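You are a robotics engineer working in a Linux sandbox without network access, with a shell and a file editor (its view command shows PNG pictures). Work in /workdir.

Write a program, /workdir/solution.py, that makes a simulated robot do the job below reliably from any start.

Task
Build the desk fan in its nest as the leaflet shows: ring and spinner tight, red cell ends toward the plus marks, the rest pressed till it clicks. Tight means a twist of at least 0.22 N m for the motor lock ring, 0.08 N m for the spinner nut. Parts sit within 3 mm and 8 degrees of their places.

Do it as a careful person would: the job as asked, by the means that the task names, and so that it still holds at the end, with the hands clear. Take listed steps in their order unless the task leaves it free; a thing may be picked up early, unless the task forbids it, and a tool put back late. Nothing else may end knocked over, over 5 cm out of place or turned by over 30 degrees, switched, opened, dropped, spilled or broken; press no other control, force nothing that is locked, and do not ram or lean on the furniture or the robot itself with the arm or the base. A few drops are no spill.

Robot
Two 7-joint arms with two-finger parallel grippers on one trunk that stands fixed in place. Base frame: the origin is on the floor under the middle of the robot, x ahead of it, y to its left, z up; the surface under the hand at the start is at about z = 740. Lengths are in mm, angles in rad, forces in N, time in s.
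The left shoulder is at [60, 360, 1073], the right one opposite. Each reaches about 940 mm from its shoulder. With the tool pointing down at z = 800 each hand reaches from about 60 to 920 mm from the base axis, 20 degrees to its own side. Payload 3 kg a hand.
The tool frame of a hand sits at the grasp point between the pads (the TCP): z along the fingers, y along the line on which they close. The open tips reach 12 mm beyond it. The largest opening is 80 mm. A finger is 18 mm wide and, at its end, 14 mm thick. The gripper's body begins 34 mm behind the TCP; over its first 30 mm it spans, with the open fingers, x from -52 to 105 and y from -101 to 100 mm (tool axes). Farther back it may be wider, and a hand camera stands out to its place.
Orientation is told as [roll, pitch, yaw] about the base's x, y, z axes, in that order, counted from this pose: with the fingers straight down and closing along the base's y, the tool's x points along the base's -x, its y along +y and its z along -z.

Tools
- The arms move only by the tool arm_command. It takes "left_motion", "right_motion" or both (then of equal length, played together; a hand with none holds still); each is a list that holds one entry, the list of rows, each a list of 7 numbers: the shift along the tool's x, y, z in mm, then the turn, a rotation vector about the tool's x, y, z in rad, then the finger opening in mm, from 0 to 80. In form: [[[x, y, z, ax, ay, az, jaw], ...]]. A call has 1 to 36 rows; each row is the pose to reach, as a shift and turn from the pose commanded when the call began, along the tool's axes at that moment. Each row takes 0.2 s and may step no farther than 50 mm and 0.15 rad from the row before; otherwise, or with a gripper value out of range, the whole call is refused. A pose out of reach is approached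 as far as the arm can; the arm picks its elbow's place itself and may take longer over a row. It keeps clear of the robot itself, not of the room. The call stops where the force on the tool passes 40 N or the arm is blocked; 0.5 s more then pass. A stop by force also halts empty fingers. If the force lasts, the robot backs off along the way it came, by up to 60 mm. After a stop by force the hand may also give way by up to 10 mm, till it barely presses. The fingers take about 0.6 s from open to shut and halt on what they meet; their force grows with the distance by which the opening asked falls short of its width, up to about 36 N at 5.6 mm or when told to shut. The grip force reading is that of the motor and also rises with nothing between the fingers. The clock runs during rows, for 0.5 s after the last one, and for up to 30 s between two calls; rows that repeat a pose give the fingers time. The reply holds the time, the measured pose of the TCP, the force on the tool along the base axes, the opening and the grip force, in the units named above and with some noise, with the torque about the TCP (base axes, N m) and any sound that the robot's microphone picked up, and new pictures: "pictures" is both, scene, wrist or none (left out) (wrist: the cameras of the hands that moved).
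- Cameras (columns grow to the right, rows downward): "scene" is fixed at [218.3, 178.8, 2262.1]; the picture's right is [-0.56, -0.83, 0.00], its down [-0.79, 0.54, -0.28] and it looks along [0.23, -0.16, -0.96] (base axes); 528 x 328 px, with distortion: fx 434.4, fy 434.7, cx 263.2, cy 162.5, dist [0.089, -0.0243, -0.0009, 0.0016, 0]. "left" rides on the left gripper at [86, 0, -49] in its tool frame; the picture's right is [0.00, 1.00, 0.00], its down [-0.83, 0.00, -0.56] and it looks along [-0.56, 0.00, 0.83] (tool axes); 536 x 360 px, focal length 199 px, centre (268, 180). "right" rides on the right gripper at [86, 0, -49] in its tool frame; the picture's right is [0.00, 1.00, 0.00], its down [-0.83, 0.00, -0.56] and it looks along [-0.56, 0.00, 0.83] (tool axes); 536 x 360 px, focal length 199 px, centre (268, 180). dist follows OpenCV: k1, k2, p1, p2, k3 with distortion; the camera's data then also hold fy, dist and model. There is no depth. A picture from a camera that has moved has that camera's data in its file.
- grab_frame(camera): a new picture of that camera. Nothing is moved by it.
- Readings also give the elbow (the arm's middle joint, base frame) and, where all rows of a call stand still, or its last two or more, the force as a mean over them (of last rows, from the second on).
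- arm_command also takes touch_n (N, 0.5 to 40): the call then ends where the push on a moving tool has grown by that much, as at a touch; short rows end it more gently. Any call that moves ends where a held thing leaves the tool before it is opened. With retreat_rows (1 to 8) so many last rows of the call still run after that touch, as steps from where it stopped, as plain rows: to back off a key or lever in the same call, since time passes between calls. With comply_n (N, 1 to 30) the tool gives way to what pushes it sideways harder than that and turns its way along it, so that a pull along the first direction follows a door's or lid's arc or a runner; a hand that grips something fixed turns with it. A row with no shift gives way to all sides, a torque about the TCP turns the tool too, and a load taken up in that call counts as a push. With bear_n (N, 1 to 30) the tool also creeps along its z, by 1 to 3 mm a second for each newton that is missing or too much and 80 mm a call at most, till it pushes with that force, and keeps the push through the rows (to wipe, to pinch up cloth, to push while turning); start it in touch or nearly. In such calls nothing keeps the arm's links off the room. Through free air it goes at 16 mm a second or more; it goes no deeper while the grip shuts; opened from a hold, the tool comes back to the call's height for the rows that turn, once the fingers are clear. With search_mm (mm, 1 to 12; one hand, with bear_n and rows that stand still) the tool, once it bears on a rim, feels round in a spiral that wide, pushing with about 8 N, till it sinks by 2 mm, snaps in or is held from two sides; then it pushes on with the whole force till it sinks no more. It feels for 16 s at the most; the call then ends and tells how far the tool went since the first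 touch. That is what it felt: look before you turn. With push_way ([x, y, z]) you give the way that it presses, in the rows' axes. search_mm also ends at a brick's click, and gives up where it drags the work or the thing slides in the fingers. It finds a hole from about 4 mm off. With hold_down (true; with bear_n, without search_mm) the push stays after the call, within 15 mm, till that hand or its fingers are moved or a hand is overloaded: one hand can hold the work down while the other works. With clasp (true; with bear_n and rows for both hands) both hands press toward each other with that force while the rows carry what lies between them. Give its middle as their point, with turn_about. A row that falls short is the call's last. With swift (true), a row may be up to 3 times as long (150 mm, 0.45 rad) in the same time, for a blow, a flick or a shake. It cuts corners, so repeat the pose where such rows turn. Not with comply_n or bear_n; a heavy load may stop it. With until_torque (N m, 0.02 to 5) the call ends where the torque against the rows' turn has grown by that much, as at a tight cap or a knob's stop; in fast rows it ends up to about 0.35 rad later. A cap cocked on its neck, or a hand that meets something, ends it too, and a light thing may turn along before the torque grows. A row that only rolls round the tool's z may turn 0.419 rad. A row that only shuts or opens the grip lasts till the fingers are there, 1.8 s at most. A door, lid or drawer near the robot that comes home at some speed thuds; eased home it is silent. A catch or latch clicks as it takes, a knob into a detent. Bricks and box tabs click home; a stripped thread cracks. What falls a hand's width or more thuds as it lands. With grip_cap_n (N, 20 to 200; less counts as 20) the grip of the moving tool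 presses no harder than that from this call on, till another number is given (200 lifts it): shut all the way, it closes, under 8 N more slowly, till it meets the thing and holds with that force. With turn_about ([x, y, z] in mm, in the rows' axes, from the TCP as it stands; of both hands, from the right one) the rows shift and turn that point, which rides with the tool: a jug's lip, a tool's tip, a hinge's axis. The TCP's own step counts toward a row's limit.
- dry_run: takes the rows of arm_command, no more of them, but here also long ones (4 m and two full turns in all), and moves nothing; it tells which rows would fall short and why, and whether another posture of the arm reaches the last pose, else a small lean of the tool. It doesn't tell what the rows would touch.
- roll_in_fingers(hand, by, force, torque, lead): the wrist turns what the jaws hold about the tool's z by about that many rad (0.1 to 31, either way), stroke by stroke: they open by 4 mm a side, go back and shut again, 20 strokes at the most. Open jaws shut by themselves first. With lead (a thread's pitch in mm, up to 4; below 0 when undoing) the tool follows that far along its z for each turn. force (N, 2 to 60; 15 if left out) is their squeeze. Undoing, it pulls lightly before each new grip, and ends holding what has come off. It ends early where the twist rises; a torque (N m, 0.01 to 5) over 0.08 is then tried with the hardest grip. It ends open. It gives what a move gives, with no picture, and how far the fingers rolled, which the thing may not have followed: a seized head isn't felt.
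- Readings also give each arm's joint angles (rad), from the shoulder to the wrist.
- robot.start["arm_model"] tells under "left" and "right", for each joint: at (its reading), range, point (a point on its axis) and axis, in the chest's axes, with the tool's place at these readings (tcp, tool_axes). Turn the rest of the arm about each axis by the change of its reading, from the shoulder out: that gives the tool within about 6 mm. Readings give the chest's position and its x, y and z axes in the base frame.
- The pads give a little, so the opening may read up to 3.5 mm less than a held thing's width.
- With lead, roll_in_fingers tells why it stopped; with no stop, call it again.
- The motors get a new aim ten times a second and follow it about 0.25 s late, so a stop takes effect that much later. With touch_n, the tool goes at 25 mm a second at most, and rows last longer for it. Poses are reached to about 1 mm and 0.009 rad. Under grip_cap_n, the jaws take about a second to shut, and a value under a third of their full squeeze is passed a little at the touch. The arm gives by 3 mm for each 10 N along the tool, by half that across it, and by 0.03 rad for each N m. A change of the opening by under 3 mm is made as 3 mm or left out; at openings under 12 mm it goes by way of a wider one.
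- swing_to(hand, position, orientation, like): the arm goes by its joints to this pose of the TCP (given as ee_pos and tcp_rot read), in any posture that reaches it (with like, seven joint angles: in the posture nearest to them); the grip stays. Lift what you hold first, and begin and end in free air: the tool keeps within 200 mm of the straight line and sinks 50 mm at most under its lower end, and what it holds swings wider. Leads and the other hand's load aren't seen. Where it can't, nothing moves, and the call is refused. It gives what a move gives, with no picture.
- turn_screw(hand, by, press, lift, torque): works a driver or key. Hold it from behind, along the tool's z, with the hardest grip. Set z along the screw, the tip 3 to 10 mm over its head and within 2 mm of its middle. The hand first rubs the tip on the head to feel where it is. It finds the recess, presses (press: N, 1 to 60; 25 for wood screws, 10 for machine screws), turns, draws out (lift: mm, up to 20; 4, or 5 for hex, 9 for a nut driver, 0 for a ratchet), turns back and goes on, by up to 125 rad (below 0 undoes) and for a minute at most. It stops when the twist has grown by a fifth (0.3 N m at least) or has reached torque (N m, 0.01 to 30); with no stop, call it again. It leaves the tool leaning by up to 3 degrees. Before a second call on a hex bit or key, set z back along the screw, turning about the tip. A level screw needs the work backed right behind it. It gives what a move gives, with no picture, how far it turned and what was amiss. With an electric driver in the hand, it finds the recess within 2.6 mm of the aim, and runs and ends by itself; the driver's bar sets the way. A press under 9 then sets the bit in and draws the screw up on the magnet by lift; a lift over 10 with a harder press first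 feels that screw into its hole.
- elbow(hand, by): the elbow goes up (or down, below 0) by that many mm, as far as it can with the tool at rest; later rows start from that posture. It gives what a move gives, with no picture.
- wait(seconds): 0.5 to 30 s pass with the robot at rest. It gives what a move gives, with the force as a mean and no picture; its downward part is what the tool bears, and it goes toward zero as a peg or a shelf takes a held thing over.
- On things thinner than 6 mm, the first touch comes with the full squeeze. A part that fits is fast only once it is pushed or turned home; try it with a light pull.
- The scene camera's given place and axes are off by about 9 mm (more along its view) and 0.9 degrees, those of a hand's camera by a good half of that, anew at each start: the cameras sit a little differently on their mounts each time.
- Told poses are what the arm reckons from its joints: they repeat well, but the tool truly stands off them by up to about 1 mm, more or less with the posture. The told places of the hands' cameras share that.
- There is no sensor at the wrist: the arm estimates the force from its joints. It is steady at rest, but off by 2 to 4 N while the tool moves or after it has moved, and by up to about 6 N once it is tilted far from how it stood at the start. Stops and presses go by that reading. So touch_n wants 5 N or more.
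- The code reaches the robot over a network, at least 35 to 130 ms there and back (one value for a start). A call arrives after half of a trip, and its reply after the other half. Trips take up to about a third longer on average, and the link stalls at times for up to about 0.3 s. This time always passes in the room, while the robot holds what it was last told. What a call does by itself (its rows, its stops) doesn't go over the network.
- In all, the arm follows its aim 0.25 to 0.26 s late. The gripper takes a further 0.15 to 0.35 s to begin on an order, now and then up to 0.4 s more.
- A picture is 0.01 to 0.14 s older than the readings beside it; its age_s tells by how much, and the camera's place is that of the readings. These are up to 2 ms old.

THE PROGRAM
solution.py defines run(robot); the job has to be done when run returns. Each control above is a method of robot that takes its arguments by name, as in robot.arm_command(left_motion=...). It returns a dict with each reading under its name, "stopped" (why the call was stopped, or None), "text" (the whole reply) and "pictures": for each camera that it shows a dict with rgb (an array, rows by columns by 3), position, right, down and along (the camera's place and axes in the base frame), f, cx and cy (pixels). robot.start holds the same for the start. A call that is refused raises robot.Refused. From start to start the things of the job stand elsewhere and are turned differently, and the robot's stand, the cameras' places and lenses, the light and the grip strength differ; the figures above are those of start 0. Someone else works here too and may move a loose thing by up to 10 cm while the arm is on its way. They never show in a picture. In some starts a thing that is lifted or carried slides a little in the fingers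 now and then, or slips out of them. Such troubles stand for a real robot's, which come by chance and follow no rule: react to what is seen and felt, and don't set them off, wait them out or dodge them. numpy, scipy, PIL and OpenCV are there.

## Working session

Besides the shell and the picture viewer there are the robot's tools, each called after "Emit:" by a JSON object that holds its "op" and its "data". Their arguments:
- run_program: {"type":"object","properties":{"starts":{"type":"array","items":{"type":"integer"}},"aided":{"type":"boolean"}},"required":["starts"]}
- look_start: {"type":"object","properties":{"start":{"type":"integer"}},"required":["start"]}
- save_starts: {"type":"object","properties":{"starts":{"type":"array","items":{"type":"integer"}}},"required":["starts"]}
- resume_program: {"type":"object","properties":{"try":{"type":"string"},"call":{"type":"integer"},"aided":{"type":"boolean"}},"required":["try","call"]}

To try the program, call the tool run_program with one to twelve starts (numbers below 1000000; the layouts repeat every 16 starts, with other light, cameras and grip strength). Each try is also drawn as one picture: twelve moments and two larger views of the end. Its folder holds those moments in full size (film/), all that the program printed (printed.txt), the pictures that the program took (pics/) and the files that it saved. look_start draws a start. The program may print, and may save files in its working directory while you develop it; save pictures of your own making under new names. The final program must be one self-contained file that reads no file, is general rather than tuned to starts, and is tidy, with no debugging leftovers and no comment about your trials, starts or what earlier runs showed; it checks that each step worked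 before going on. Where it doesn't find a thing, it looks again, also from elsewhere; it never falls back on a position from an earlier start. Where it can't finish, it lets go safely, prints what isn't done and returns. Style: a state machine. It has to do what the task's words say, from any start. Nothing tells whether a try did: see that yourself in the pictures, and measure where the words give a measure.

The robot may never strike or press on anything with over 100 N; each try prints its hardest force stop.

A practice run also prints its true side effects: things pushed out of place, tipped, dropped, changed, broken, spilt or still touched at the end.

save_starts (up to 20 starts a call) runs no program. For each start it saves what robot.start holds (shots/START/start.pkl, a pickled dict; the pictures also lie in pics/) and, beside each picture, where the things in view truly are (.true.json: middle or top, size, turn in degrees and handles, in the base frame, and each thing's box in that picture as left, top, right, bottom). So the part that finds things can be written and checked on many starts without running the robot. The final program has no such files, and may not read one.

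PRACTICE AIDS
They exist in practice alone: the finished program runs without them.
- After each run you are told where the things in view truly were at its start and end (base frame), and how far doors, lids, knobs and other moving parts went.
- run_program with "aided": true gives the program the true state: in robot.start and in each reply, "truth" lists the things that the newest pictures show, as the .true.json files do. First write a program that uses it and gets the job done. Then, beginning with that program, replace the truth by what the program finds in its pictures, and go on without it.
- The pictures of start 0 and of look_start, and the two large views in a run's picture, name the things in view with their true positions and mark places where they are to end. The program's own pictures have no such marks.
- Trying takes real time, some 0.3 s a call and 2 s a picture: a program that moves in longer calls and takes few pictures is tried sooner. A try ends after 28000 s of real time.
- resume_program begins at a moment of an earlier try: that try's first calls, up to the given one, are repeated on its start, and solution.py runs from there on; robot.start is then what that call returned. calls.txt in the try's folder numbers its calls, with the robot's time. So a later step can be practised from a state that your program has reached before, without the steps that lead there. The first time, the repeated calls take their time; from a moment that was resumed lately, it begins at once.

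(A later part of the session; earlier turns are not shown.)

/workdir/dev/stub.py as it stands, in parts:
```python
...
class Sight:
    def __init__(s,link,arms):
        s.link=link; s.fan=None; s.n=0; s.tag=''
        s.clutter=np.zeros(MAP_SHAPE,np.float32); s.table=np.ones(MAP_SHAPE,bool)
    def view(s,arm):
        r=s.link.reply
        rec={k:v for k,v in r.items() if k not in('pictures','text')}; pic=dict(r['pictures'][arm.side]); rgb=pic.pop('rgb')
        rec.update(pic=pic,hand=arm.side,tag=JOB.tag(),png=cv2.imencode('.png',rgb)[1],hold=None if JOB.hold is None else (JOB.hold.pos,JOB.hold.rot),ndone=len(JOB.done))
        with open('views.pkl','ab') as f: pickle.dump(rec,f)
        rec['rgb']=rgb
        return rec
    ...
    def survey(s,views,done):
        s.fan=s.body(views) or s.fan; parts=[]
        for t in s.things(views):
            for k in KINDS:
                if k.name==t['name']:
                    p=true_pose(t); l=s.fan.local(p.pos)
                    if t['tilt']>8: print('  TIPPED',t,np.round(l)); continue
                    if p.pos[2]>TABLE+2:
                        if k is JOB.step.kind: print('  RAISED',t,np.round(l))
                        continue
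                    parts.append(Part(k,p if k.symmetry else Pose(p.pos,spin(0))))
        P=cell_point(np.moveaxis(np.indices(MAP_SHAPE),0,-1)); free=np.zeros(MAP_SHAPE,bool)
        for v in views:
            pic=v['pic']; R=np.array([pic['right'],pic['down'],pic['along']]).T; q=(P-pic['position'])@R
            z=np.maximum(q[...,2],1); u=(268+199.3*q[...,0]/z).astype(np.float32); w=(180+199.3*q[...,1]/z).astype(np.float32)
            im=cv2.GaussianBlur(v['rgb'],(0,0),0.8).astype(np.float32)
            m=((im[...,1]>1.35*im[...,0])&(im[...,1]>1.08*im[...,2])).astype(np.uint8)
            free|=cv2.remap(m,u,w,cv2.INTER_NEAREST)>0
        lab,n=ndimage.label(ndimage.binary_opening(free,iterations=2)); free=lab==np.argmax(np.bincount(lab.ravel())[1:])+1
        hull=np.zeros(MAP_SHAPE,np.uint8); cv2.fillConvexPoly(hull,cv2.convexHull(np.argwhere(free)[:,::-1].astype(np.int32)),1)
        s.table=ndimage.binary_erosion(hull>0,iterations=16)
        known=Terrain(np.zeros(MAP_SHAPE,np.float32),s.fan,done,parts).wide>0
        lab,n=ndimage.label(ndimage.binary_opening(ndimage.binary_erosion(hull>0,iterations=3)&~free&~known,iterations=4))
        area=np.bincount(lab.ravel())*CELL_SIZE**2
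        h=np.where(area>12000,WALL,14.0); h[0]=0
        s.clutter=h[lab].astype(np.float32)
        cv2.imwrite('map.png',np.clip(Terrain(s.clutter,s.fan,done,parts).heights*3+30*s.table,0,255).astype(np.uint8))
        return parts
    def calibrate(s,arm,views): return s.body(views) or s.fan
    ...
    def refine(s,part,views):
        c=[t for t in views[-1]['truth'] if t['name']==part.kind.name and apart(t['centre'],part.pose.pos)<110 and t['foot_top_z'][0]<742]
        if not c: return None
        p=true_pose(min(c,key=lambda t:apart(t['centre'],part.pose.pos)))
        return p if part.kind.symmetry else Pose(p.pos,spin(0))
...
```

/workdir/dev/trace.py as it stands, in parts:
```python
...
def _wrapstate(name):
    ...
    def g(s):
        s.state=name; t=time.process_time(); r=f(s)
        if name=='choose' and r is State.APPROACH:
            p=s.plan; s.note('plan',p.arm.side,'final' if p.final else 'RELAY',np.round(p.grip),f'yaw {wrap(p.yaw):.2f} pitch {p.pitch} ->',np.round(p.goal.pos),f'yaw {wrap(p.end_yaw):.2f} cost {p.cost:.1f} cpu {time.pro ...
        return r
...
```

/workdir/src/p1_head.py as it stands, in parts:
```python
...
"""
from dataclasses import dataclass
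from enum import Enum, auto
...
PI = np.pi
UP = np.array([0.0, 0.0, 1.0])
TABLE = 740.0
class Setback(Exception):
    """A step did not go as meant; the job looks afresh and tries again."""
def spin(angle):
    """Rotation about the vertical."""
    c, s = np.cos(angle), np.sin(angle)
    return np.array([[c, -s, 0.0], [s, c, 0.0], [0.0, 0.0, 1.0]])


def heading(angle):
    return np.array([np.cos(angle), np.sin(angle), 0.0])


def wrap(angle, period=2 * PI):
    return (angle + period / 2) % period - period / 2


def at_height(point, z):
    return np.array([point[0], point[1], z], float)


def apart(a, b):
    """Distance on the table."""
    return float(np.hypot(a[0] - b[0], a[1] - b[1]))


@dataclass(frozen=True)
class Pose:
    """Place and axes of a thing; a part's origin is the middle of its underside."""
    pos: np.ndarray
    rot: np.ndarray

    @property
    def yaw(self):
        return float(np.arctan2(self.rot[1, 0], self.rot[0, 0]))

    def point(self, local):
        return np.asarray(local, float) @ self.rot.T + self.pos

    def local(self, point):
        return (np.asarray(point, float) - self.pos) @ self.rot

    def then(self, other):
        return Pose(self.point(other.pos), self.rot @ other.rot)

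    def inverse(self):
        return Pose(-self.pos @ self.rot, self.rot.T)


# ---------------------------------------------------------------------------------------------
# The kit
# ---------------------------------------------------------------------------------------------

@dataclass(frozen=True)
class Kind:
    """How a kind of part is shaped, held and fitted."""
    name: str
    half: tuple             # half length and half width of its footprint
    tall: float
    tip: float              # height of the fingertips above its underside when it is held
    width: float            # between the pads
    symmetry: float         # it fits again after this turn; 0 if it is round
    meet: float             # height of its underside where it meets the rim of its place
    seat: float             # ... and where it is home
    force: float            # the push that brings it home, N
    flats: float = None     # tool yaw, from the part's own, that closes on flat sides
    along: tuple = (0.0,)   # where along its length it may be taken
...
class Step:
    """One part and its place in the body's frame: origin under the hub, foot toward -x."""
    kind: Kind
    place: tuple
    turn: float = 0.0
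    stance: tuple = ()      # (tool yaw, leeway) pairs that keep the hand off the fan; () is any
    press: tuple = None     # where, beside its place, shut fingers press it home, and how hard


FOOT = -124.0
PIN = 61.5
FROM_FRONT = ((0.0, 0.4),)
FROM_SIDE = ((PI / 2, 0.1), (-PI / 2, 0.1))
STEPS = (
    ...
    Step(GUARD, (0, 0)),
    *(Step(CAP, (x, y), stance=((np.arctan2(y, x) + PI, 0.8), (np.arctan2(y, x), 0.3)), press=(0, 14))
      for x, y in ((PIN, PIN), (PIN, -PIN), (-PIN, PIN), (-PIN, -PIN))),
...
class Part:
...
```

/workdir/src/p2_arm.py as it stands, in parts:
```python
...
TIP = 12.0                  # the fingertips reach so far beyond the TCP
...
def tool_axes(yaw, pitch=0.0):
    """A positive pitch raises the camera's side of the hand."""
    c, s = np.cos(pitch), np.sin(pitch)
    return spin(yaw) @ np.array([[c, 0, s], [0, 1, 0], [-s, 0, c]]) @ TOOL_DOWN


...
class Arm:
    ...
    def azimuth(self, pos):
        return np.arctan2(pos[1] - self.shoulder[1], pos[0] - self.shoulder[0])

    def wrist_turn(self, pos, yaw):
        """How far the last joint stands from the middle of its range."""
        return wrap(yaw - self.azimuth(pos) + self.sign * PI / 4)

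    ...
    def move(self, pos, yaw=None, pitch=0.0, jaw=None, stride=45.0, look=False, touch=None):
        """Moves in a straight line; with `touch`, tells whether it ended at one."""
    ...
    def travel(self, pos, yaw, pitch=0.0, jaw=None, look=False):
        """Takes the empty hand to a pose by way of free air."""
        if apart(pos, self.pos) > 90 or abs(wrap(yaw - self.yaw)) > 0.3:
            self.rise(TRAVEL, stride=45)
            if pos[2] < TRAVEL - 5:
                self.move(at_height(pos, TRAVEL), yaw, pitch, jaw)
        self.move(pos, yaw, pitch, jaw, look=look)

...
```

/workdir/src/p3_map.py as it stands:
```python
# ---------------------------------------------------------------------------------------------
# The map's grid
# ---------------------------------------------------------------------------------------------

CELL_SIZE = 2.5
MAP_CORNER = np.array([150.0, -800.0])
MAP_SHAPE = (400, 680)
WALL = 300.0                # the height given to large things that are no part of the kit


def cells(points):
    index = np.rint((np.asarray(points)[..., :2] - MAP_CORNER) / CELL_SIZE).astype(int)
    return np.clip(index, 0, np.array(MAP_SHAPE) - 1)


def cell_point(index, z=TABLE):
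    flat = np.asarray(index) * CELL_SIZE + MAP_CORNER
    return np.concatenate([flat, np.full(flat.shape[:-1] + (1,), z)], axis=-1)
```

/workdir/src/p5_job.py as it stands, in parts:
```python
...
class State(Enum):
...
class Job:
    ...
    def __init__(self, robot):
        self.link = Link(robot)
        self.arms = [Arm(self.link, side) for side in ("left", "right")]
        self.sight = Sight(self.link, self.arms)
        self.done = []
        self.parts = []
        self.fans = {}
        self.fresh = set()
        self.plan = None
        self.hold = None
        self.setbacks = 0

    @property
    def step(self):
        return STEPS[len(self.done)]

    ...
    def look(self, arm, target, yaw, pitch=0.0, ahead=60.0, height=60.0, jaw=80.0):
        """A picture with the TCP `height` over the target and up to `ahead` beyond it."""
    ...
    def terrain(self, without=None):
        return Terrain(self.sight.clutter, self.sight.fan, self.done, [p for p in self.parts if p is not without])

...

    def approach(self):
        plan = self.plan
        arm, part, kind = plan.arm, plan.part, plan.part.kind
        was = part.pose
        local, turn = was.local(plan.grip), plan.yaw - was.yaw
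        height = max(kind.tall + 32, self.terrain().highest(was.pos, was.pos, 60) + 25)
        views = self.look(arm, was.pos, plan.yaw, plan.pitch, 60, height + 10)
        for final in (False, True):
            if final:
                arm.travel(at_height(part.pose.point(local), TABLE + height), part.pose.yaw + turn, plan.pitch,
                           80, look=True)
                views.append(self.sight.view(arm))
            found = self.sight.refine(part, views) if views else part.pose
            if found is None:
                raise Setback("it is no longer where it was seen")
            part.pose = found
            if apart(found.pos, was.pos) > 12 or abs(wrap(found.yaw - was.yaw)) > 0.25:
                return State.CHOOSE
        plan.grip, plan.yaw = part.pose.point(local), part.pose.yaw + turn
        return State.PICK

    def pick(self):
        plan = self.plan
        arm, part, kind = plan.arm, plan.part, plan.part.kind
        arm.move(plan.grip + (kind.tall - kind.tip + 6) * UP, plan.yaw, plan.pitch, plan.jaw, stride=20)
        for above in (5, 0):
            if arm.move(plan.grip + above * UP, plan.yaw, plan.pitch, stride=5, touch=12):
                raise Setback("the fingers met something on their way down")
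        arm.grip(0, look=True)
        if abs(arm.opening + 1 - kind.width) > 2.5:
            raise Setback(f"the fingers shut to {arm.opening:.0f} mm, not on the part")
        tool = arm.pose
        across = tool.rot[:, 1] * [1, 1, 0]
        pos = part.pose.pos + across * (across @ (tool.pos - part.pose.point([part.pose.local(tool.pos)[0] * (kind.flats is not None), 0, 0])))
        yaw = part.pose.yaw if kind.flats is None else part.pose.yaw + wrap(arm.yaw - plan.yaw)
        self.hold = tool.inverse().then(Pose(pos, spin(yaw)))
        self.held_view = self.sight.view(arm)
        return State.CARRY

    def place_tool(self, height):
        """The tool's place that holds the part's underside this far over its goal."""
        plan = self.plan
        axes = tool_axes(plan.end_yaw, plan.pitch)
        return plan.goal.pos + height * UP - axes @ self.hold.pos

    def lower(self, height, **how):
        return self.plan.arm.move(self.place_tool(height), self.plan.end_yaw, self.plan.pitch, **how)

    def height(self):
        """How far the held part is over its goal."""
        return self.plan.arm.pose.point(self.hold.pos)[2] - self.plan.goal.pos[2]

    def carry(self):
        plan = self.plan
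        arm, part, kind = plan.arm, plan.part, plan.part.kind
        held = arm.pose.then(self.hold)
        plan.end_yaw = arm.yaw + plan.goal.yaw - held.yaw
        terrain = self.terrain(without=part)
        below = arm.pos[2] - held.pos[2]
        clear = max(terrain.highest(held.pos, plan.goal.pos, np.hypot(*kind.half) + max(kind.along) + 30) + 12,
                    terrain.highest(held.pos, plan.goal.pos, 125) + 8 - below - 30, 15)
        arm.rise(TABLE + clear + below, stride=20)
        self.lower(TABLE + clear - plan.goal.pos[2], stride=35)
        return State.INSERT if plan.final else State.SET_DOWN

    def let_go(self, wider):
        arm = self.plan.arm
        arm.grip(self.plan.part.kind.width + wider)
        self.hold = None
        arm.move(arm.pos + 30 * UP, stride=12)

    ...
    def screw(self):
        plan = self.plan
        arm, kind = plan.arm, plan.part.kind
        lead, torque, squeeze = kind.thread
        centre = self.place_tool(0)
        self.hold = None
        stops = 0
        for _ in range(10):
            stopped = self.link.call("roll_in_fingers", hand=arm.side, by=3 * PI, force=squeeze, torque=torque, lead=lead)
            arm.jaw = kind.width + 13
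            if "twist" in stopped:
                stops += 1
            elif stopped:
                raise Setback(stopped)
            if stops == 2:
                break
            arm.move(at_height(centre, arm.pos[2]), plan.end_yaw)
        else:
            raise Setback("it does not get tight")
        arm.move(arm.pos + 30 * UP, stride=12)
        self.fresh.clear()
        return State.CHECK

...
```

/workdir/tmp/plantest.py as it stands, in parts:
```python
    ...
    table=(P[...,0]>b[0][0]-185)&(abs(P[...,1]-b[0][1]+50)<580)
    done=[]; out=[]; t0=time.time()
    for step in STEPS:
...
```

View /workdir/tmp/a.png

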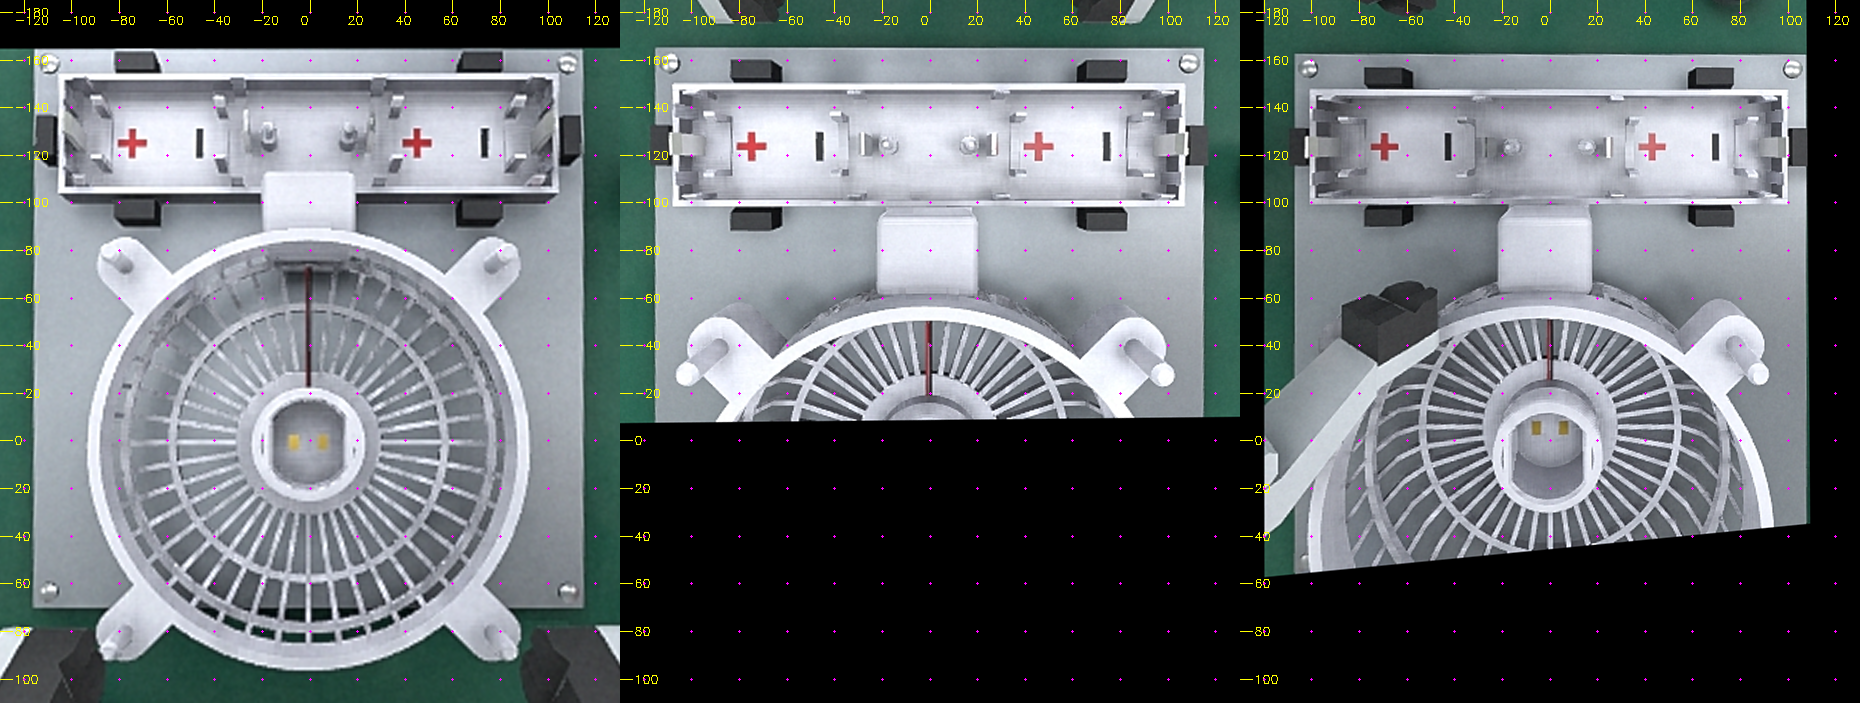

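```bash
cd /workdir; python3 - <<'E'
s=open('src/p1_head.py').read()
a=s.index('@dataclass(frozen=True)\nclass Kind'); b=s.index('@dataclass(frozen=True)\nclass Step')
s=s[:a]+'''@dataclass(frozen=True)
class Grip:
    """A way to take an upright part."""
    width: float            # between the pads
    tip: float              # height of the fingertips over the part's underside
    flats: float = None     # tool yaw, from the part's own, that closes on its sides; None is any
    along: tuple = (0.0,)   # how far from its middle the TCP may be, across the closing line
    fits: bool = True       # whether the part can be fitted from this grip, or only moved
    cost: float = 0.0


@dataclass(frozen=True)
class Kind:
    """How a kind of part is shaped, held and fitted."""
    name: str
    half: tuple             # half length and half width of its footprint
    tall: float
    symmetry: float         # it fits again after this turn; 0 if it is round
    meet: float             # height of its underside where it meets the rim of its place
    seat: float             # ... and where it is home
    force: float            # the push with which the holding hand sets it in, N
    grips: tuple
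    let_go: float = 12.0    # the jaws open by so much to leave it in its place
    thread: tuple = None    # pitch, tightening torque in N m, squeeze in N


def round_grips(width, tip):
    """The usual grip on a round part, and those for one that stands close to something."""
    return (Grip(width, tip), Grip(width, tip, along=(-4.0, 4.0), cost=1.0),
            Grip(width, tip + 4.5, along=(0.0, -4.0, 4.0), fits=False, cost=1.5))


MOTOR = Kind("fan motor", (14, 17), 58, PI, 23, 9, 12,
             (Grip(28, 17, PI / 2), Grip(34, 17, 0.0, fits=False), Grip(6, 40, fits=False, cost=1.0)))
RING = Kind("motor lock ring", (26.5, 26.5), 20, 0, 23, 16, 6,
            (Grip(52.5, 6), Grip(52.5, 12, along=(0.0, -4.0, 4.0), fits=False, cost=1.0)), thread=(2, 0.3, 30))
PROPELLER = Kind("fan propeller", (61, 61), 21, 0, 67, 37.5, 15, (Grip(32, 15.5),))
NUT = Kind("spinner nut", (13, 13), 14, 0, 65, 59, 5,
           (Grip(26, 4), Grip(26, 8, along=(0.0, -4.0, 4.0), fits=False, cost=1.0)), thread=(1, 0.12, 20))
GUARD = Kind("front guard", (74, 74), 46, PI / 2, 59, 46, 15, (Grip(42, 32),))
CAP = Kind("retaining cap", (8, 8), 13, 0, 59, 50.5, 12, round_grips(16, 3), let_go=10)
CENTRE_CAP = Kind("centre cap", (15, 15), 9.5, 0, 92, 87.3, 14, round_grips(30, 2.5)[:2])
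CELL = Kind("battery cell", (32.5, 9), 18, 2 * PI, 24, 11, 6,
            (Grip(18, 6, 0.0), Grip(18, 6, 0.0, (0.0, -12.0, 12.0, -22.0, 22.0), False),
             Grip(65, 5, PI / 2, fits=False, cost=1.0)), let_go=7)
BOARD = Kind("speed board", (21, 16), 32, PI, 22, 15, 12, (Grip(6, 13), Grip(6, 21, fits=False, cost=1.0)), let_go=8)
COVER = Kind("foot cover", (100, 24), 20, PI, 29, 16, 8,
             (Grip(48, 12, 0.0, (-62.0, 62.0)), Grip(48, 10, 0.0, (0.0, -30.0, 30.0, -62.0, 62.0), False)), let_go=9)
KNOB = Kind("speed knob", (12, 12), 15, 0, 47, 37, 14, round_grips(24, 4))


'''+s[b:]
open('src/p1_head.py','w').write(s)
E
cat > src/p4_plan.py <<'E'
# ---------------------------------------------------------------------------------------------
# Room for the hand
# ---------------------------------------------------------------------------------------------

def patch(xs, ys, z):
    return np.array([(x, y, z) for x in xs for y in ys], float)


HAND_BODY = np.vstack([
    patch(np.linspace(-19, 19, 5), np.linspace(-100, 100, 21), -35),
    patch((-26, 26), np.linspace(-101, 101, 21), -42),
    patch((-33, 33), np.linspace(-101, 101, 21), -58),
    patch((-52, -43), np.linspace(-24, 24, 5), -55),
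    patch(np.linspace(30, 110, 9), np.linspace(-25, 25, 6), -34),
    [(55 * np.cos(a), 55 * np.sin(a), z) for a in np.arange(0, 6.2, 0.3) for z in (-110, -200)]])
FINGER = np.vstack([patch((-9, -3, 3, 9), (0, 7, 14), TIP), patch((-9, 0, 9), (18,), 0),
                    patch((-10, 0, 10), (22,), -12), patch((-11, 0, 11), (28,), -25)])


def hand_points(jaw):
    finger = FINGER + [0, jaw / 2, 0]
    return np.vstack([HAND_BODY, finger, finger * [1, -1, 1]])


def post(radius, tall, x=0.0, y=0.0):
    return (x, y, 0, 0, radius, tall)


def slab(x0, x1, half_width, tall, y=0.0):
    return ((x0 + x1) / 2, y, (x1 - x0) / 2, half_width, 0, tall)


CORNERS = [(x, y) for x in (-PIN, PIN) for y in (-PIN, PIN)]


def bulk(kind):
    """A part as upright blocks: x, y, half length, half width, rounding, height."""
    if kind is GUARD:
        return [post(75, 18), post(58, 26), post(24, 46), *(post(10, 5, x, y) for x, y in CORNERS)]
    if kind is MOTOR:
        return [slab(-14, 14, 17, 25), post(5, 58)]
    if kind is BOARD:
        return [slab(-21, 21, 16, 12), post(3, 32)]
    if kind.half[0] == kind.half[1]:
        return [post(kind.half[0], kind.tall)]
    return [slab(-kind.half[0], kind.half[0], kind.half[1], kind.tall)]


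def fan_bulk(done):
    """The nest and the fan, as far as the steps `done` have built it."""
    kinds = [step.kind for step in done]
    blocks = [slab(-165, 70, 115, 6), slab(FOOT - 24, FOOT + 24, 100, 28), slab(FOOT + 24, 0, 19, 40), post(75, 46),
              *(slab(-158, -90, 10, 15, y) for y in (-72, 72)), slab(FOOT - 10, FOOT + 10, 110, 15),
              *(post(10, 46, x, y) for x, y in CORNERS), *(post(4, 59, x, y) for x, y in CORNERS)]
    blocks += [post(8, 64, *step.place) for step in done if step.kind is CAP]
    if MOTOR in kinds:
        blocks.append(post(14, 74))
    if GUARD in kinds:
        blocks += [post(75, 58), post(64, 66), post(50, 73), post(36, 80), post(22, 97)]
    if BOARD in kinds:
        blocks += [slab(FOOT - 24, FOOT + 24, 100, 37), post(12, 53, FOOT)]
    return blocks


class Terrain:
    """What stands on the table."""

    def __init__(self, clutter, fan, done, parts):
        self.clutter = clutter
        rows = []
        for pose, blocks in [(fan, fan_bulk(done))] + [(part.pose, bulk(part.kind)) for part in parts]:
            for x, y, *shape in blocks:
                rows.append([*pose.point([x, y, 0])[:2], np.cos(pose.yaw), np.sin(pose.yaw), *shape])
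        self.blocks = np.array(rows)
        self.tops = np.r_[self.blocks[:, 7], [tall for tall, _ in clutter]]

    def gaps(self, points):
        """The level distance from each point to each thing."""
        x, y, cos, sin, length, width, rounding, _ = self.blocks.T
        dx, dy = points[:, :1] - x, points[:, 1:2] - y
        beyond = np.hypot(np.maximum(abs(dx * cos + dy * sin) - length, 0), np.maximum(abs(dy * cos - dx * sin) - width, 0))
        index = tuple(cells(points).T)
        return np.column_stack([np.maximum(beyond - rounding, 0), *(gap[index] for _, gap in self.clutter)])

    def clearance(self, points):
        over = np.maximum(points[:, 2:] - TABLE - self.tops, 0)
        return float(np.hypot(self.gaps(points), over).min())

    def crowding(self, tool, jaw):
        """0 for a hand with room round it, more for a tight spot, infinite if it would touch."""
        points = tool.point(hand_points(jaw))
        body = min(self.clearance(points[:len(HAND_BODY)]), points[:len(HAND_BODY), 2].min() - TABLE)
        fingers = self.clearance(points[len(HAND_BODY):])
        if body < 2 or fingers < 1.5:
            return np.inf
        return 5 * max(0, 1 - body / 14) ** 2 + 4 * max(0, 1 - fingers / 7) ** 2

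    def highest(self, start, end, radius):
        """The top of whatever lies within `radius` of a line, walls aside."""
        near = self.gaps(np.linspace(start, end, 60)).min(axis=0) < radius
        return float(self.tops[near & (self.tops < WALL)].max(initial=0))


# ---------------------------------------------------------------------------------------------
# Choosing grips
# ---------------------------------------------------------------------------------------------

@dataclass
class Plan:
    """How a hand takes a part, and where it puts it: in its place, or down for another grip."""
    arm: Arm
    part: Part
    grip: Grip
    point: np.ndarray
    yaw: float
    pitch: float
    jaw: float
    cost: float
    goal: Pose = None
    final: bool = True

    def moved_to(self, pose):
        """The tool's place and yaw with the part at this pose."""
        return pose.point(self.part.pose.local(self.point)), self.yaw + pose.yaw - self.part.pose.yaw


PITCHES = (0.0, -0.13, 0.13, -0.24, 0.26, 0.45, 0.65)
TURNS = np.arange(24) * PI / 12


def picks(arms, part, terrain, fitting):
    """The ways in which an upright part can be taken, easiest first."""
    found = []
    for grip in part.kind.grips:
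        if fitting and not grip.fits:
            continue
        yaws = part.pose.yaw + (TURNS if grip.flats is None else grip.flats + np.array([0, PI]))
        for pitch in PITCHES if part.kind is CAP or not fitting else PITCHES[:1]:
            lift = grip.tip + TIP * np.cos(pitch) + 9 * abs(np.sin(pitch))
            for yaw, along in ((yaw, along) for yaw in yaws for along in grip.along):
                point = part.pose.pos + lift * UP + along * heading(yaw)
                strains = [arm.strain(point, yaw, pitch) + arm.strain(point + 60 * UP, yaw, pitch) for arm in arms]
                if min(strains) == np.inf:
                    continue
                tool = Pose(point, tool_axes(yaw, pitch))
                jaw = min(80.0, grip.width + 16)
                crowding = terrain.crowding(tool, jaw)
                if crowding > 0:
                    crowding, jaw = min((crowding, jaw), (terrain.crowding(tool, grip.width + 8) + 0.5, grip.width + 8))
                cost = crowding + grip.cost + 8 * abs(pitch) + abs(along) / 60
                found += [Plan(arm, part, grip, point, yaw, pitch, jaw, cost + strain)
                          for arm, strain in zip(arms, strains) if cost + strain < np.inf]
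    return sorted(found, key=lambda plan: plan.cost)


def stance_cost(arm, step, fan, point, yaw, pitch, terrain):
    """How well a tool pose suits a step."""
    cost = arm.strain(point, yaw, pitch) + arm.strain(point + 40 * UP, yaw, pitch)
    if step.stance:
        cost += min(0.5 * off / leeway + extra if (off := abs(wrap(yaw - fan.yaw - middle))) <= leeway else np.inf
                    for middle, leeway, extra in step.stance)
    else:
        cost += (1.0 if step.kind.thread else 0.2) * abs(arm.wrist_turn(point, yaw))
    if cost < np.inf:
        gaps = terrain.gaps(Pose(point, tool_axes(yaw, pitch)).point(HAND_BODY))
        if gaps[:, terrain.tops >= WALL].min(initial=np.inf) < 10:
            return np.inf
    return cost


def fitting_plan(arms, part, step, fans, terrain):
    """The easiest way to take the part straight to its place, or None."""
    kind, best, stances = part.kind, None, {}
    turns = np.arange(0, 2 * PI - 0.01, kind.symmetry) if kind.symmetry else TURNS
    for pick in picks(arms, part, terrain, fitting=True):
        if best and pick.cost > best.cost:
            break
        arm, fan = pick.arm, fans[pick.arm]
        for turn in turns:
            goal = fan.then(Pose(np.array([*step.place, kind.seat]), spin(step.turn + turn)))
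            end, yaw = pick.moved_to(goal)
            key = (arm, round(wrap(yaw), 2), pick.pitch, round(end[0] / 10), round(end[1] / 10))
            if key not in stances:
                stances[key] = stance_cost(arm, step, fan, end, yaw, pick.pitch, terrain)
            cost = pick.cost + stances[key] + 0.15 * abs(arm.wrist_turn(end, yaw) - arm.wrist_turn(pick.point, pick.yaw))
            if cost < (best.cost if best else np.inf):
                best = replace(pick, goal=goal, cost=cost)
    return best


def free_spots(arms, part, terrain, table):
    """Places on the table with room for the part and the hand, best first."""
    spots = cell_point(np.argwhere(table[::8, ::8]) * 8)
    room = terrain.gaps(spots).min(axis=1) - np.hypot(*part.kind.half)
    ranked = []
    for spot, spare in zip(spots[room > 15], room[room > 15]):
        strain = min(arm.strain(spot + 20 * UP, arm.azimuth(spot)) for arm in arms)
        if strain < np.inf:
            ranked.append((strain + apart(spot, part.pose.pos) / 400 + max(0, 90 - spare) / 30, spot))
    return sorted(ranked, key=lambda entry: entry[0])


def relay_plan(arms, part, step, fans, terrain, table):
    """A way to move the part to a free spot from where it can be taken to its place, or None."""
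    kind = part.kind
    options = picks(arms, part, terrain, fitting=False)
    options = [pick for arm in arms for pick in [pick for pick in options if pick.arm is arm][:6]]
    fitters = [arm for arm in arms if arm.strain(place := fans[arm].point([*step.place, kind.seat + 25]),
                                                 arm.azimuth(place)) < 2] or arms
    best, tried = None, 0
    for spot_cost, spot in free_spots(fitters, part, terrain, table):
        if tried == 30 or best and (tried >= 6 or spot_cost > best.cost):
            break
        usable = False
        for turn in wrap(TURNS[::2]) if kind.symmetry else (0.0,):
            ways = []
            for pick in options:
                for extra in (0.0,) if kind.symmetry else wrap(TURNS[::2]):
                    goal = Pose(spot, spin(part.pose.yaw + turn + extra))
                    end, yaw = pick.moved_to(goal)
                    cost = pick.cost + spot_cost + pick.arm.strain(end, yaw, pick.pitch) + 0.15 * abs(turn + extra)
                    if cost < np.inf:
                        cost += terrain.crowding(Pose(end, tool_axes(yaw, pick.pitch)), pick.grip.width + 16)
                        ways.append(replace(pick, goal=goal, cost=cost, final=False))
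            way = min(ways, key=lambda way: way.cost, default=None)
            if way is None or way.cost >= (best.cost if best else np.inf):
                continue
            usable = True
            onward = fitting_plan(fitters, Part(kind, way.goal), step, fans, terrain)
            if onward and way.cost + onward.cost < (best.cost if best else np.inf):
                best = replace(way, cost=way.cost + onward.cost)
        tried += usable
    return best


E
python3 - <<'E'
s=open('/workdir/src/p1_head.py').read()
s=s.replace("from dataclasses import dataclass","from dataclasses import dataclass, replace")
s=s.replace("FROM_FRONT = ((0.0, 0.4),)","FROM_FRONT = ((0.0, 0.4, 0),)").replace("((PI / 2, 0.1), (-PI / 2, 0.1))","((PI / 2, 0.1, 0), (-PI / 2, 0.1, 0))")
s=s.replace("stance=((np.arctan2(y, x) + PI, 0.8), (np.arctan2(y, x), 0.3))","stance=((np.arctan2(y, x) + PI, 0.8, 0), (np.arctan2(y, x), 0.3, 2))")
s=s.replace("# (tool yaw, leeway) pairs that keep the hand off the fan; () is any","# (tool yaw, leeway, cost): how the hand keeps off the fan; () is any yaw")
open('/workdir/src/p1_head.py','w').write(s)
s=open('/workdir/tmp/plantest.py').read()
s=s.replace("    done=[]; out","    cl=[(WALL,ndimage.distance_transform_edt(cl==0)*CELL_SIZE)]\n    done=[]; out")
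open('/workdir/tmp/plantest.py','w').write(s)
E
cat src/p1_head.py src/p2_arm.py src/p3_map.py src/p4_plan.py dev/stub.py src/p5_job.py dev/trace.py > solution.py; python3 tmp/plantest.py
```

```text
0 [685.  30.] 1.4s motor:r0.4 ring:l0.2 propeller:r0.0 nut:r0.0 guard:l0.1 cap:l0.0 cap:r0.0 cap:l2.0 cap:l0.2 cap:l0.0 cell:r0.1 cell:r0.1 board:r0.3 cover:l1.2 knob:l0.0
1 [635. 130.] 8.4s motor:x/Rr7.2p-0.24 ring:x/Rr5.8p-0.24 propeller:r0.0 nut:r0.1 guard:l0.0 cap:l0.0 cap:r0.1 cap:l0.0 cap:l0.2 cap:l0.0 cell:x/Rr1.5p0.0 cell:r0.1 board:r0.1 cover:l1.1 knob:l1.5
2 [635.  80.] 1.0s motor:r0.4 ring:l0.1 propeller:r0.0 nut:l0.1 guard:l0.1 cap:l0.0 cap:r0.0 cap:l0.0 cap:l0.7 cell:r0.1 cell:r0.3 board:r0.3 cover:l1.2 knob:l0.0
3 [735.  30.] 8.5s motor:l0.3 ring:l0.1 propeller:x/Rr4.7p-0.24 nut:r1.7 guard:l0.1 cap:x/NONE cap:r4.1p0.45 cap:l0.0 cap:r0.0 cap:l0.0 cell:x/Rr1.1p0.0 cell:r0.1 board:x/Rr4.4p0.45 cover:l1.1 knob:l0.0
4 [585.  30.] 4.5s motor:r0.4 ring:r0.1 propeller:r0.0 nut:l0.5 guard:l0.0 cap:l0.0 cap:r0.0 cap:l0.0 cap:r0.0 cap:l0.0 cell:x/Rr3.2p-0.24 cell:r0.1 board:r0.4 cover:l1.1 knob:r0.0
5 [735. 130.] 2.9s motor:l0.4 ring:x/Rr0.8p0.0 propeller:x/Rr3.1p0.0 nut:x/Rr0.6p0.0 guard:l1.7 cap:x/NONE cap:l1.8p0.13 cap:l0.1 cap:l0.1 cap:l0.0 cell:r0.1 cell:r2.2 board:r0.2 cover:l1.2 knob:l0.0
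6 [535. 180.] 19.8s motor:l0.5 ring:r0.1 propeller:r0.0 nut:l0.2 guard:l0.1 cap:l0.3 cap:r0.0 cap:r0.5 cap:l1.9p0.13 cap:r0.0 cell:l0.1 cell:x/Rr2.6p0.13 board:l0.0 cover:l1.2 knob:x/Rl4.1p0.0
7 [685. 230.] 4.1s motor:l0.3 ring:x/Rr5.3p-0.24 propeller:l0.0 nut:x/Rr0.4p0.0 guard:l0.0 cap:l0.0 cap:l1.0 cap:l0.0 cap:l0.0 cap:l0.0 cell:l2.4 cell:x/Rl6.5p0.65 board:r1.4 cover:l1.1 knob:l0.0
8 [635. 130.] 1.1s motor:l0.3 ring:r0.3 propeller:r0.1 nut:r0.1 guard:l0.1 cap:l0.1 cap:l0.5 cap:l0.0 cap:l1.0 cap:l0.6 cell:r0.3 cell:r0.2 board:r0.1 cover:l1.1 knob:l0.2
9 [535. 130.] 7.4s motor:r0.5 ring:r0.0 propeller:l0.0 nut:l0.1 guard:l0.1 cap:l0.0 cap:r0.1 cap:l0.4 cap:l2.8p0.26 cap:r0.1 cell:x/Rl3.3p0.13 cell:l0.2 board:r0.1 cover:l1.1 knob:r0.0
10 [635.  80.] 1.5s motor:r0.4 ring:l0.1 propeller:r0.0 nut:r0.1 guard:l0.0 cap:l0.0 cap:r0.0 cap:l0.0 cap:l0.2 cap:l0.0 cell:x/Rl0.5p0.0 cell:r0.2 board:l0.2 cover:l1.2 knob:l0.0
11 [685.  80.] 5.7s motor:r0.6 ring:l0.1 propeller:x/Rr2.7p-0.24 nut:r0.1 guard:l0.1 cap:x/NONE cap:l2.4p0.13 cap:l0.0 cap:r0.0 cap:l0.0 cell:r1.8 cell:x/Rr0.5p0.0 board:r0.1 cover:l1.1 knob:l0.0
12 [585. 230.] 18.0s motor:l3.7 ring:l1.1 propeller:l0.0 nut:l0.1 guard:l0.0 cap:l0.0 cap:l0.7 cap:l0.0 cap:l0.0 cap:l0.0 cell:r0.1 cell:l0.3 board:r0.1 cover:l1.1 knob:x/Rl3.3p-0.13
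13 [735.  80.] 10.6s motor:l0.3 ring:x/Rr2.7p0.0 propeller:x/Rl8.0p0.65 nut:l0.1 guard:l0.1 cap:l0.2 cap:l2.8p0.26 cap:l0.1 cap:r0.0 cap:l0.0 cell:r2.2 cell:r0.1 board:x/Rr4.2p-0.24 cover:l1.3 knob:l0.0
14 [685.  80.] 4.6s motor:r0.5 ring:l0.1 propeller:x/Rr2.7p-0.24 nut:r0.1 guard:l0.1 cap:x/NONE cap:l0.6 cap:l0.0 cap:r0.0 cap:l2.5 cell:r0.2 cell:r0.2 board:r0.0 cover:l1.1 knob:l0.0
15 [685.  30.] 1.5s motor:l0.3 ring:r0.0 propeller:r0.0 nut:r0.1 guard:l0.0 cap:l1.7p-0.13 cap:r0.0 cap:l0.0 cap:r0.0 cap:l0.0 cell:r0.2 cell:r0.0 board:x/Rr2.6p-0.24 cover:l1.1 knob:l0.2
```

```bash
cd /workdir; python3 - <<'E'
s=open('src/p5_job.py').read()
a=s.index('    def approach(self):'); b=s.index('    def place_tool(')
s=s[:a]+'''    def approach(self):
        plan = self.plan
        arm, part, kind = plan.arm, plan.part, plan.part.kind
        was = part.pose
        height = max(kind.tall + 32, self.terrain().highest(was.pos, was.pos, 50) + 25)
        views = self.look(arm, was.pos, plan.yaw, plan.pitch, 60, height + 10)
        for over in (False, True):
            if over:
                arm.travel(at_height(plan.point, TABLE + height), plan.yaw, plan.pitch, 80, look=True)
                views.append(self.sight.view(arm))
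            found = self.sight.refine(part, views) if views else was
            if found is None:
                raise Setback("it is no longer where it was seen")
            plan.point, plan.yaw = plan.moved_to(found)
            part.pose = found
            if apart(found.pos, was.pos) > 10 or abs(wrap(found.yaw - was.yaw)) > 0.2:
                return State.CHOOSE
        if self.terrain(without=part).crowding(Pose(plan.point, tool_axes(plan.yaw, plan.pitch)), plan.jaw) == np.inf:
            return State.CHOOSE
        return State.PICK

    def pick(self):
        plan = self.plan
        arm, part, grip = plan.arm, plan.part, plan.grip
        arm.move(plan.point + (part.kind.tall - grip.tip + 6) * UP, plan.yaw, plan.pitch, plan.jaw, stride=20)
        for above in (5, 0):
            if arm.move(plan.point + above * UP, plan.yaw, plan.pitch, stride=5, touch=12):
                raise Setback("the fingers met something on their way down")
        arm.grip(0, look=True)
        if abs(arm.opening + 1 - grip.width) > 2.5:
            raise Setback(f"the fingers shut to {arm.opening:.0f} mm, not on the part")
        # The pads have drawn the part to their middle, and squared it if it has flat sides.
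        along = heading(arm.yaw)
        pos = at_height(arm.pos + along * (along @ (part.pose.pos - arm.pos)), part.pose.pos[2])
        yaw = part.pose.yaw + (0 if grip.flats is None else wrap(arm.yaw - plan.yaw))
        self.hold = arm.pose.inverse().then(Pose(pos, spin(yaw)))
        self.held_view = self.sight.view(arm)
        return State.CARRY

'''+s[b:]
s=s.replace('''        axes = tool_axes(plan.end_yaw, plan.pitch)
        return plan.goal.pos + height * UP - axes @ self.hold.pos
''','''        return plan.goal.pos + height * UP - tool_axes(self.end_yaw, plan.pitch) @ self.hold.pos
''').replace("self.plan.end_yaw","self.end_yaw").replace("plan.end_yaw","self.end_yaw")
s=s.replace("np.hypot(*kind.half) + max(kind.along) + 30)","np.hypot(*kind.half) + 25)")
s=s.replace("arm.grip(self.plan.part.kind.width + wider)","arm.grip(min(80, self.plan.grip.width + wider))")
s=s.replace("arm.jaw = kind.width + 13","arm.jaw = plan.grip.width + 13")
s=s.replace("        self.hold = None\n        self.setbacks = 0\n","        self.hold = None\n        self.end_yaw = 0.0\n        self.setbacks = 0\n")
open('src/p5_job.py','w').write(s)
s=open('dev/stub.py').read()
s=s.replace("s.clutter=np.zeros(MAP_SHAPE,np.float32); s.table","s.clutter=[]; s.table")
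a=s.index("        known=Terrain"); b=s.index("        return parts")
s=s[:a]+'''        known=(Terrain([],s.fan,done,parts).gaps(P[::2,::2].reshape(-1,3)).min(axis=1)<14).reshape(200,340).repeat(2,0).repeat(2,1)
        lab,n=ndimage.label(ndimage.binary_opening(ndimage.binary_erosion(hull>0,iterations=3)&~free&~known,iterations=4))
        area=np.bincount(lab.ravel())*CELL_SIZE**2
        h=np.where(area>12000,WALL,14.0); h[0]=0; h=h[lab]
        s.clutter=[(t,ndimage.distance_transform_edt(h!=t)*CELL_SIZE) for t in (14.0,WALL) if (h==t).any()]
        cv2.imwrite('map.png',np.dstack([known*255,s.table*80,np.minimum(h*8,255)]).astype(np.uint8))
        pickle.dump((s.fan.pos,[(p.kind.name,p.pose.pos,p.pose.yaw) for p in parts],h,s.table),open(f'survey{s.n}.pkl','wb')); s.n+=1
'''+s[b:]
open('dev/stub.py','w').write(s)
s=open('dev/trace.py').read()
s=s.replace("np.round(p.grip)","np.round(p.point),p.grip.width,p.jaw").replace("wrap(p.end_yaw)","wrap(p.moved_to(p.goal)[1])")
open('dev/trace.py','w').write(s)
E
cat > dev/build_aided.sh <<'E'
cd /workdir; cat src/p1_head.py src/p2_arm.py src/p3_map.py src/p4_plan.py dev/stub.py src/p5_job.py dev/trace.py $1 > solution.py; python3 -m pyflakes solution.py 2>/dev/null | head; python3 -c "import solution"
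E
sh dev/build_aided.sh
```

```text
(no output)
```

Emit:
{"op": "run_program", "data": {"starts": [2,8], "aided": true}}

```text
start 2: the program ran to its end; ended at 482 s after 179 calls; force stops 0; side effects: none; picture: runs/011_start2/film.png
truly, at the start (base frame, mm): fan motor middle [493.0, -249.0, 769.0], turned -58.0 degrees; fan propeller middle [731.0, -146.0, 750.0], turned -19.0 degrees; front guard middle [638.0, 311.0, 763.0], turned -83.0 degrees; speed board middle [759.0, -305.0, 756.0], turned -28.0 degrees; motor lock ring middle [498.0, -128.0, 750.0], turned 37.0 degrees; spinner nut middle [420.0, -102.0, 747.0], turned 152.0 degrees; centre cap middle [418.0, 392.0, 745.0], turned 155.0 degrees; retaining cap middle [748.0, 294.0, 746.0], turned 164.0 degrees; retaining cap middle [619.0, -89.0, 746.0], turned 26.0 degrees; retaining cap middle [518.0, 231.0, 746.0], turned -104.0 degrees; battery cell middle [483.0, -394.0, 749.0], turned -30.0 degrees; battery cell middle [439.0, -299.0, 749.0], turned -82.0 degrees; foot cover middle [632.0, 519.0, 750.0], turned -111.0 degrees; speed knob middle [512.0, 284.0, 748.0], turned -72.0 degrees; desk fan body middle [598.0, 80.0, 773.0], turned -90.0 degrees; desk fan cell holder middle [565.0, -265.0, 745.0], turned -90.0 degrees
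truly, at the end (base frame, mm): fan propeller middle [639.0, 80.0, 788.0], turned -4.0 degrees; front guard middle [638.0, 311.0, 763.0], turned -83.0 degrees; speed board middle [759.0, -305.0, 756.0], turned -28.0 degrees; motor lock ring middle [635.0, 80.0, 766.0], turned 32.0 degrees; spinner nut middle [420.0, -102.0, 747.0], turned 152.0 degrees; centre cap middle [418.0, 392.0, 745.0], turned 155.0 degrees; retaining cap middle [457.0, 317.0, 746.0], turned 174.0 degrees; retaining cap middle [619.0, -89.0, 746.0], turned 26.0 degrees; retaining cap middle [518.0, 231.0, 746.0], turned -104.0 degrees; battery cell middle [483.0, -394.0, 749.0], turned -30.0 degrees; battery cell middle [439.0, -299.0, 749.0], turned -82.0 degrees; foot cover middle [632.0, 519.0, 750.0], turned -111.0 degrees; speed knob middle [512.0, 284.0, 748.0], turned -72.0 degrees
  check fan motor d=[1. 0. 0.] tilt=0 yaw=-90.0 t=135.6
  check motor lock ring d=[0. 0. 0.] tilt=0 yaw=32.0 t=277.2
  check fan propeller d=[4.  0.  0.5] tilt=0 yaw=-4.0 t=317.4
fan propeller: it is not in its place
  RAISED {'name': 'fan propeller', 'centre': [639.0, 80.0, 788.0], 'size': [118.0, 122.0, 21.0], 'yaw': -4.0, 'tilt': 0, 'foot_top_z': [778.0, 799.0]} [ 4.  0. 38.]
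fan propeller: it is nowhere to be seen
  RAISED {'name': 'fan propeller', 'centre': [639.0, 80.0, 788.0], 'size': [118.0, 122.0, 21.0], 'yaw': -4.0, 'tilt': 0, 'foot_top_z': [778.0, 799.0]} [ 4.  0. 38.]
fan propeller: it is nowhere to be seen
  RAISED {'name': 'fan propeller', 'centre': [639.0, 80.0, 788.0], 'size': [118.0, 122.0, 21.0], 'yaw': -4.0, 'tilt': 0, 'foot_top_z': [778.0, 799.0]} [ 4.  0. 38.]
fan propeller: it is nowhere to be seen
  RAISED {'name': 'fan propeller', 'centre': [639.0, 80.0, 788.0], 'size': [118.0, 122.0, 21.0], 'yaw': -4.0, 'tilt': 0, 'foot_top_z': [778.0, 799.0]} [ 4.  0. 38.]
fan propeller: it is nowhere to be seen
  RAISED {'name': 'fan propeller', 'centre': [639.0, 80.0, 788.0], 'size': [118.0, 122.0, 21.0], 'yaw': -4.0, 'tilt': 0, 'foot_top_z': [778.0, 799.0]} [ 4.  0. 38.]
fan propeller: it is nowhere to be seen
  RAISED {'name': 'fan propeller', 'centre': [639.0, 80.0, 788.0], 'size': [118.0, 122.0, 21.0], 'yaw': -4.0, 'tilt': 0, 'foot_top_z': [778.0, 799.0]} [ 4.  0. 38.]
fan propeller: it is nowhere to be seen
Not done: fan propeller, spinner nut, front guard, retaining cap, retaining cap, retaining cap, retaining cap, centre cap, battery cell, battery cell, speed board, foot cover, speed knob
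clock 482.2 calls 179

start 8: the program ran to its end; ended at 644 s after 200 calls; force stops 0; side effects: none; picture: runs/011_start8/film.png
truly, at the start (base frame, mm): fan motor middle [429.0, -135.0, 769.0], turned 79.0 degrees; fan propeller middle [741.0, -112.0, 750.0], turned -29.0 degrees; front guard middle [709.0, 360.0, 763.0], turned -92.0 degrees; speed board middle [559.0, -40.0, 756.0], turned -59.0 degrees; motor lock ring middle [434.0, 69.0, 750.0], turned 60.0 degrees; spinner nut middle [448.0, -208.0, 747.0], turned -68.0 degrees; centre cap middle [421.0, 355.0, 745.0], turned 147.0 degrees; retaining cap middle [487.0, 474.0, 746.0], turned -13.0 degrees; retaining cap middle [554.0, 280.0, 746.0], turned 178.0 degrees; retaining cap middle [518.0, 427.0, 746.0], turned -177.0 degrees; retaining cap middle [406.0, 444.0, 746.0], turned -60.0 degrees; battery cell middle [603.0, -353.0, 749.0], turned -37.0 degrees; battery cell middle [754.0, -313.0, 749.0], turned -62.0 degrees; foot cover middle [651.0, 497.0, 750.0], turned -2.0 degrees; speed knob middle [481.0, 263.0, 748.0], turned 29.0 degrees; desk fan body middle [598.0, 130.0, 773.0], turned -90.0 degrees
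truly, at the end (base frame, mm): fan propeller middle [642.0, 131.0, 791.0], turned -15.0 degrees; front guard middle [639.0, 130.0, 812.0], turned -92.0 degrees; speed board middle [559.0, -40.0, 756.0], turned -59.0 degrees; motor lock ring middle [638.0, 131.0, 769.0], turned -35.0 degrees; spinner nut middle [639.0, 130.0, 809.0], turned -54.0 degrees; centre cap middle [421.0, 355.0, 745.0], turned 147.0 degrees; retaining cap middle [487.0, 474.0, 746.0], turned -13.0 degrees; retaining cap middle [703.0, 190.0, 799.0], turned 145.0 degrees; retaining cap middle [743.0, 57.0, 748.0], turned 79.0 degrees; retaining cap middle [406.0, 444.0, 746.0], turned -60.0 degrees; battery cell middle [603.0, -353.0, 749.0], turned -37.0 degrees; battery cell middle [754.0, -313.0, 749.0], turned -62.0 degrees; foot cover middle [651.0, 497.0, 750.0], turned -2.0 degrees; speed knob middle [481.0, 263.0, 748.0], turned 29.0 degrees
  check fan motor d=[ 0. -1.  0.] tilt=0 yaw=90.0 t=131.5
  check motor lock ring d=[0. 0. 0.] tilt=0 yaw=-33.0 t=272.8
  check fan propeller d=[3.  0.  0.5] tilt=0 yaw=-14.0 t=308.9
  check spinner nut d=[0. 0. 0.] tilt=0 yaw=-52.0 t=519.0
  check front guard d=[0. 0. 0.] tilt=0 yaw=-90.0 t=559.6
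  check retaining cap d=[ 0.5  0.5 -0.5] tilt=0 yaw=147.0 t=589.9
retaining cap: it stands 5 mm too high
Not done: retaining cap, retaining cap, retaining cap, centre cap, battery cell, battery cell, speed board, foot cover, speed knob
clock 644.0 calls 200
```

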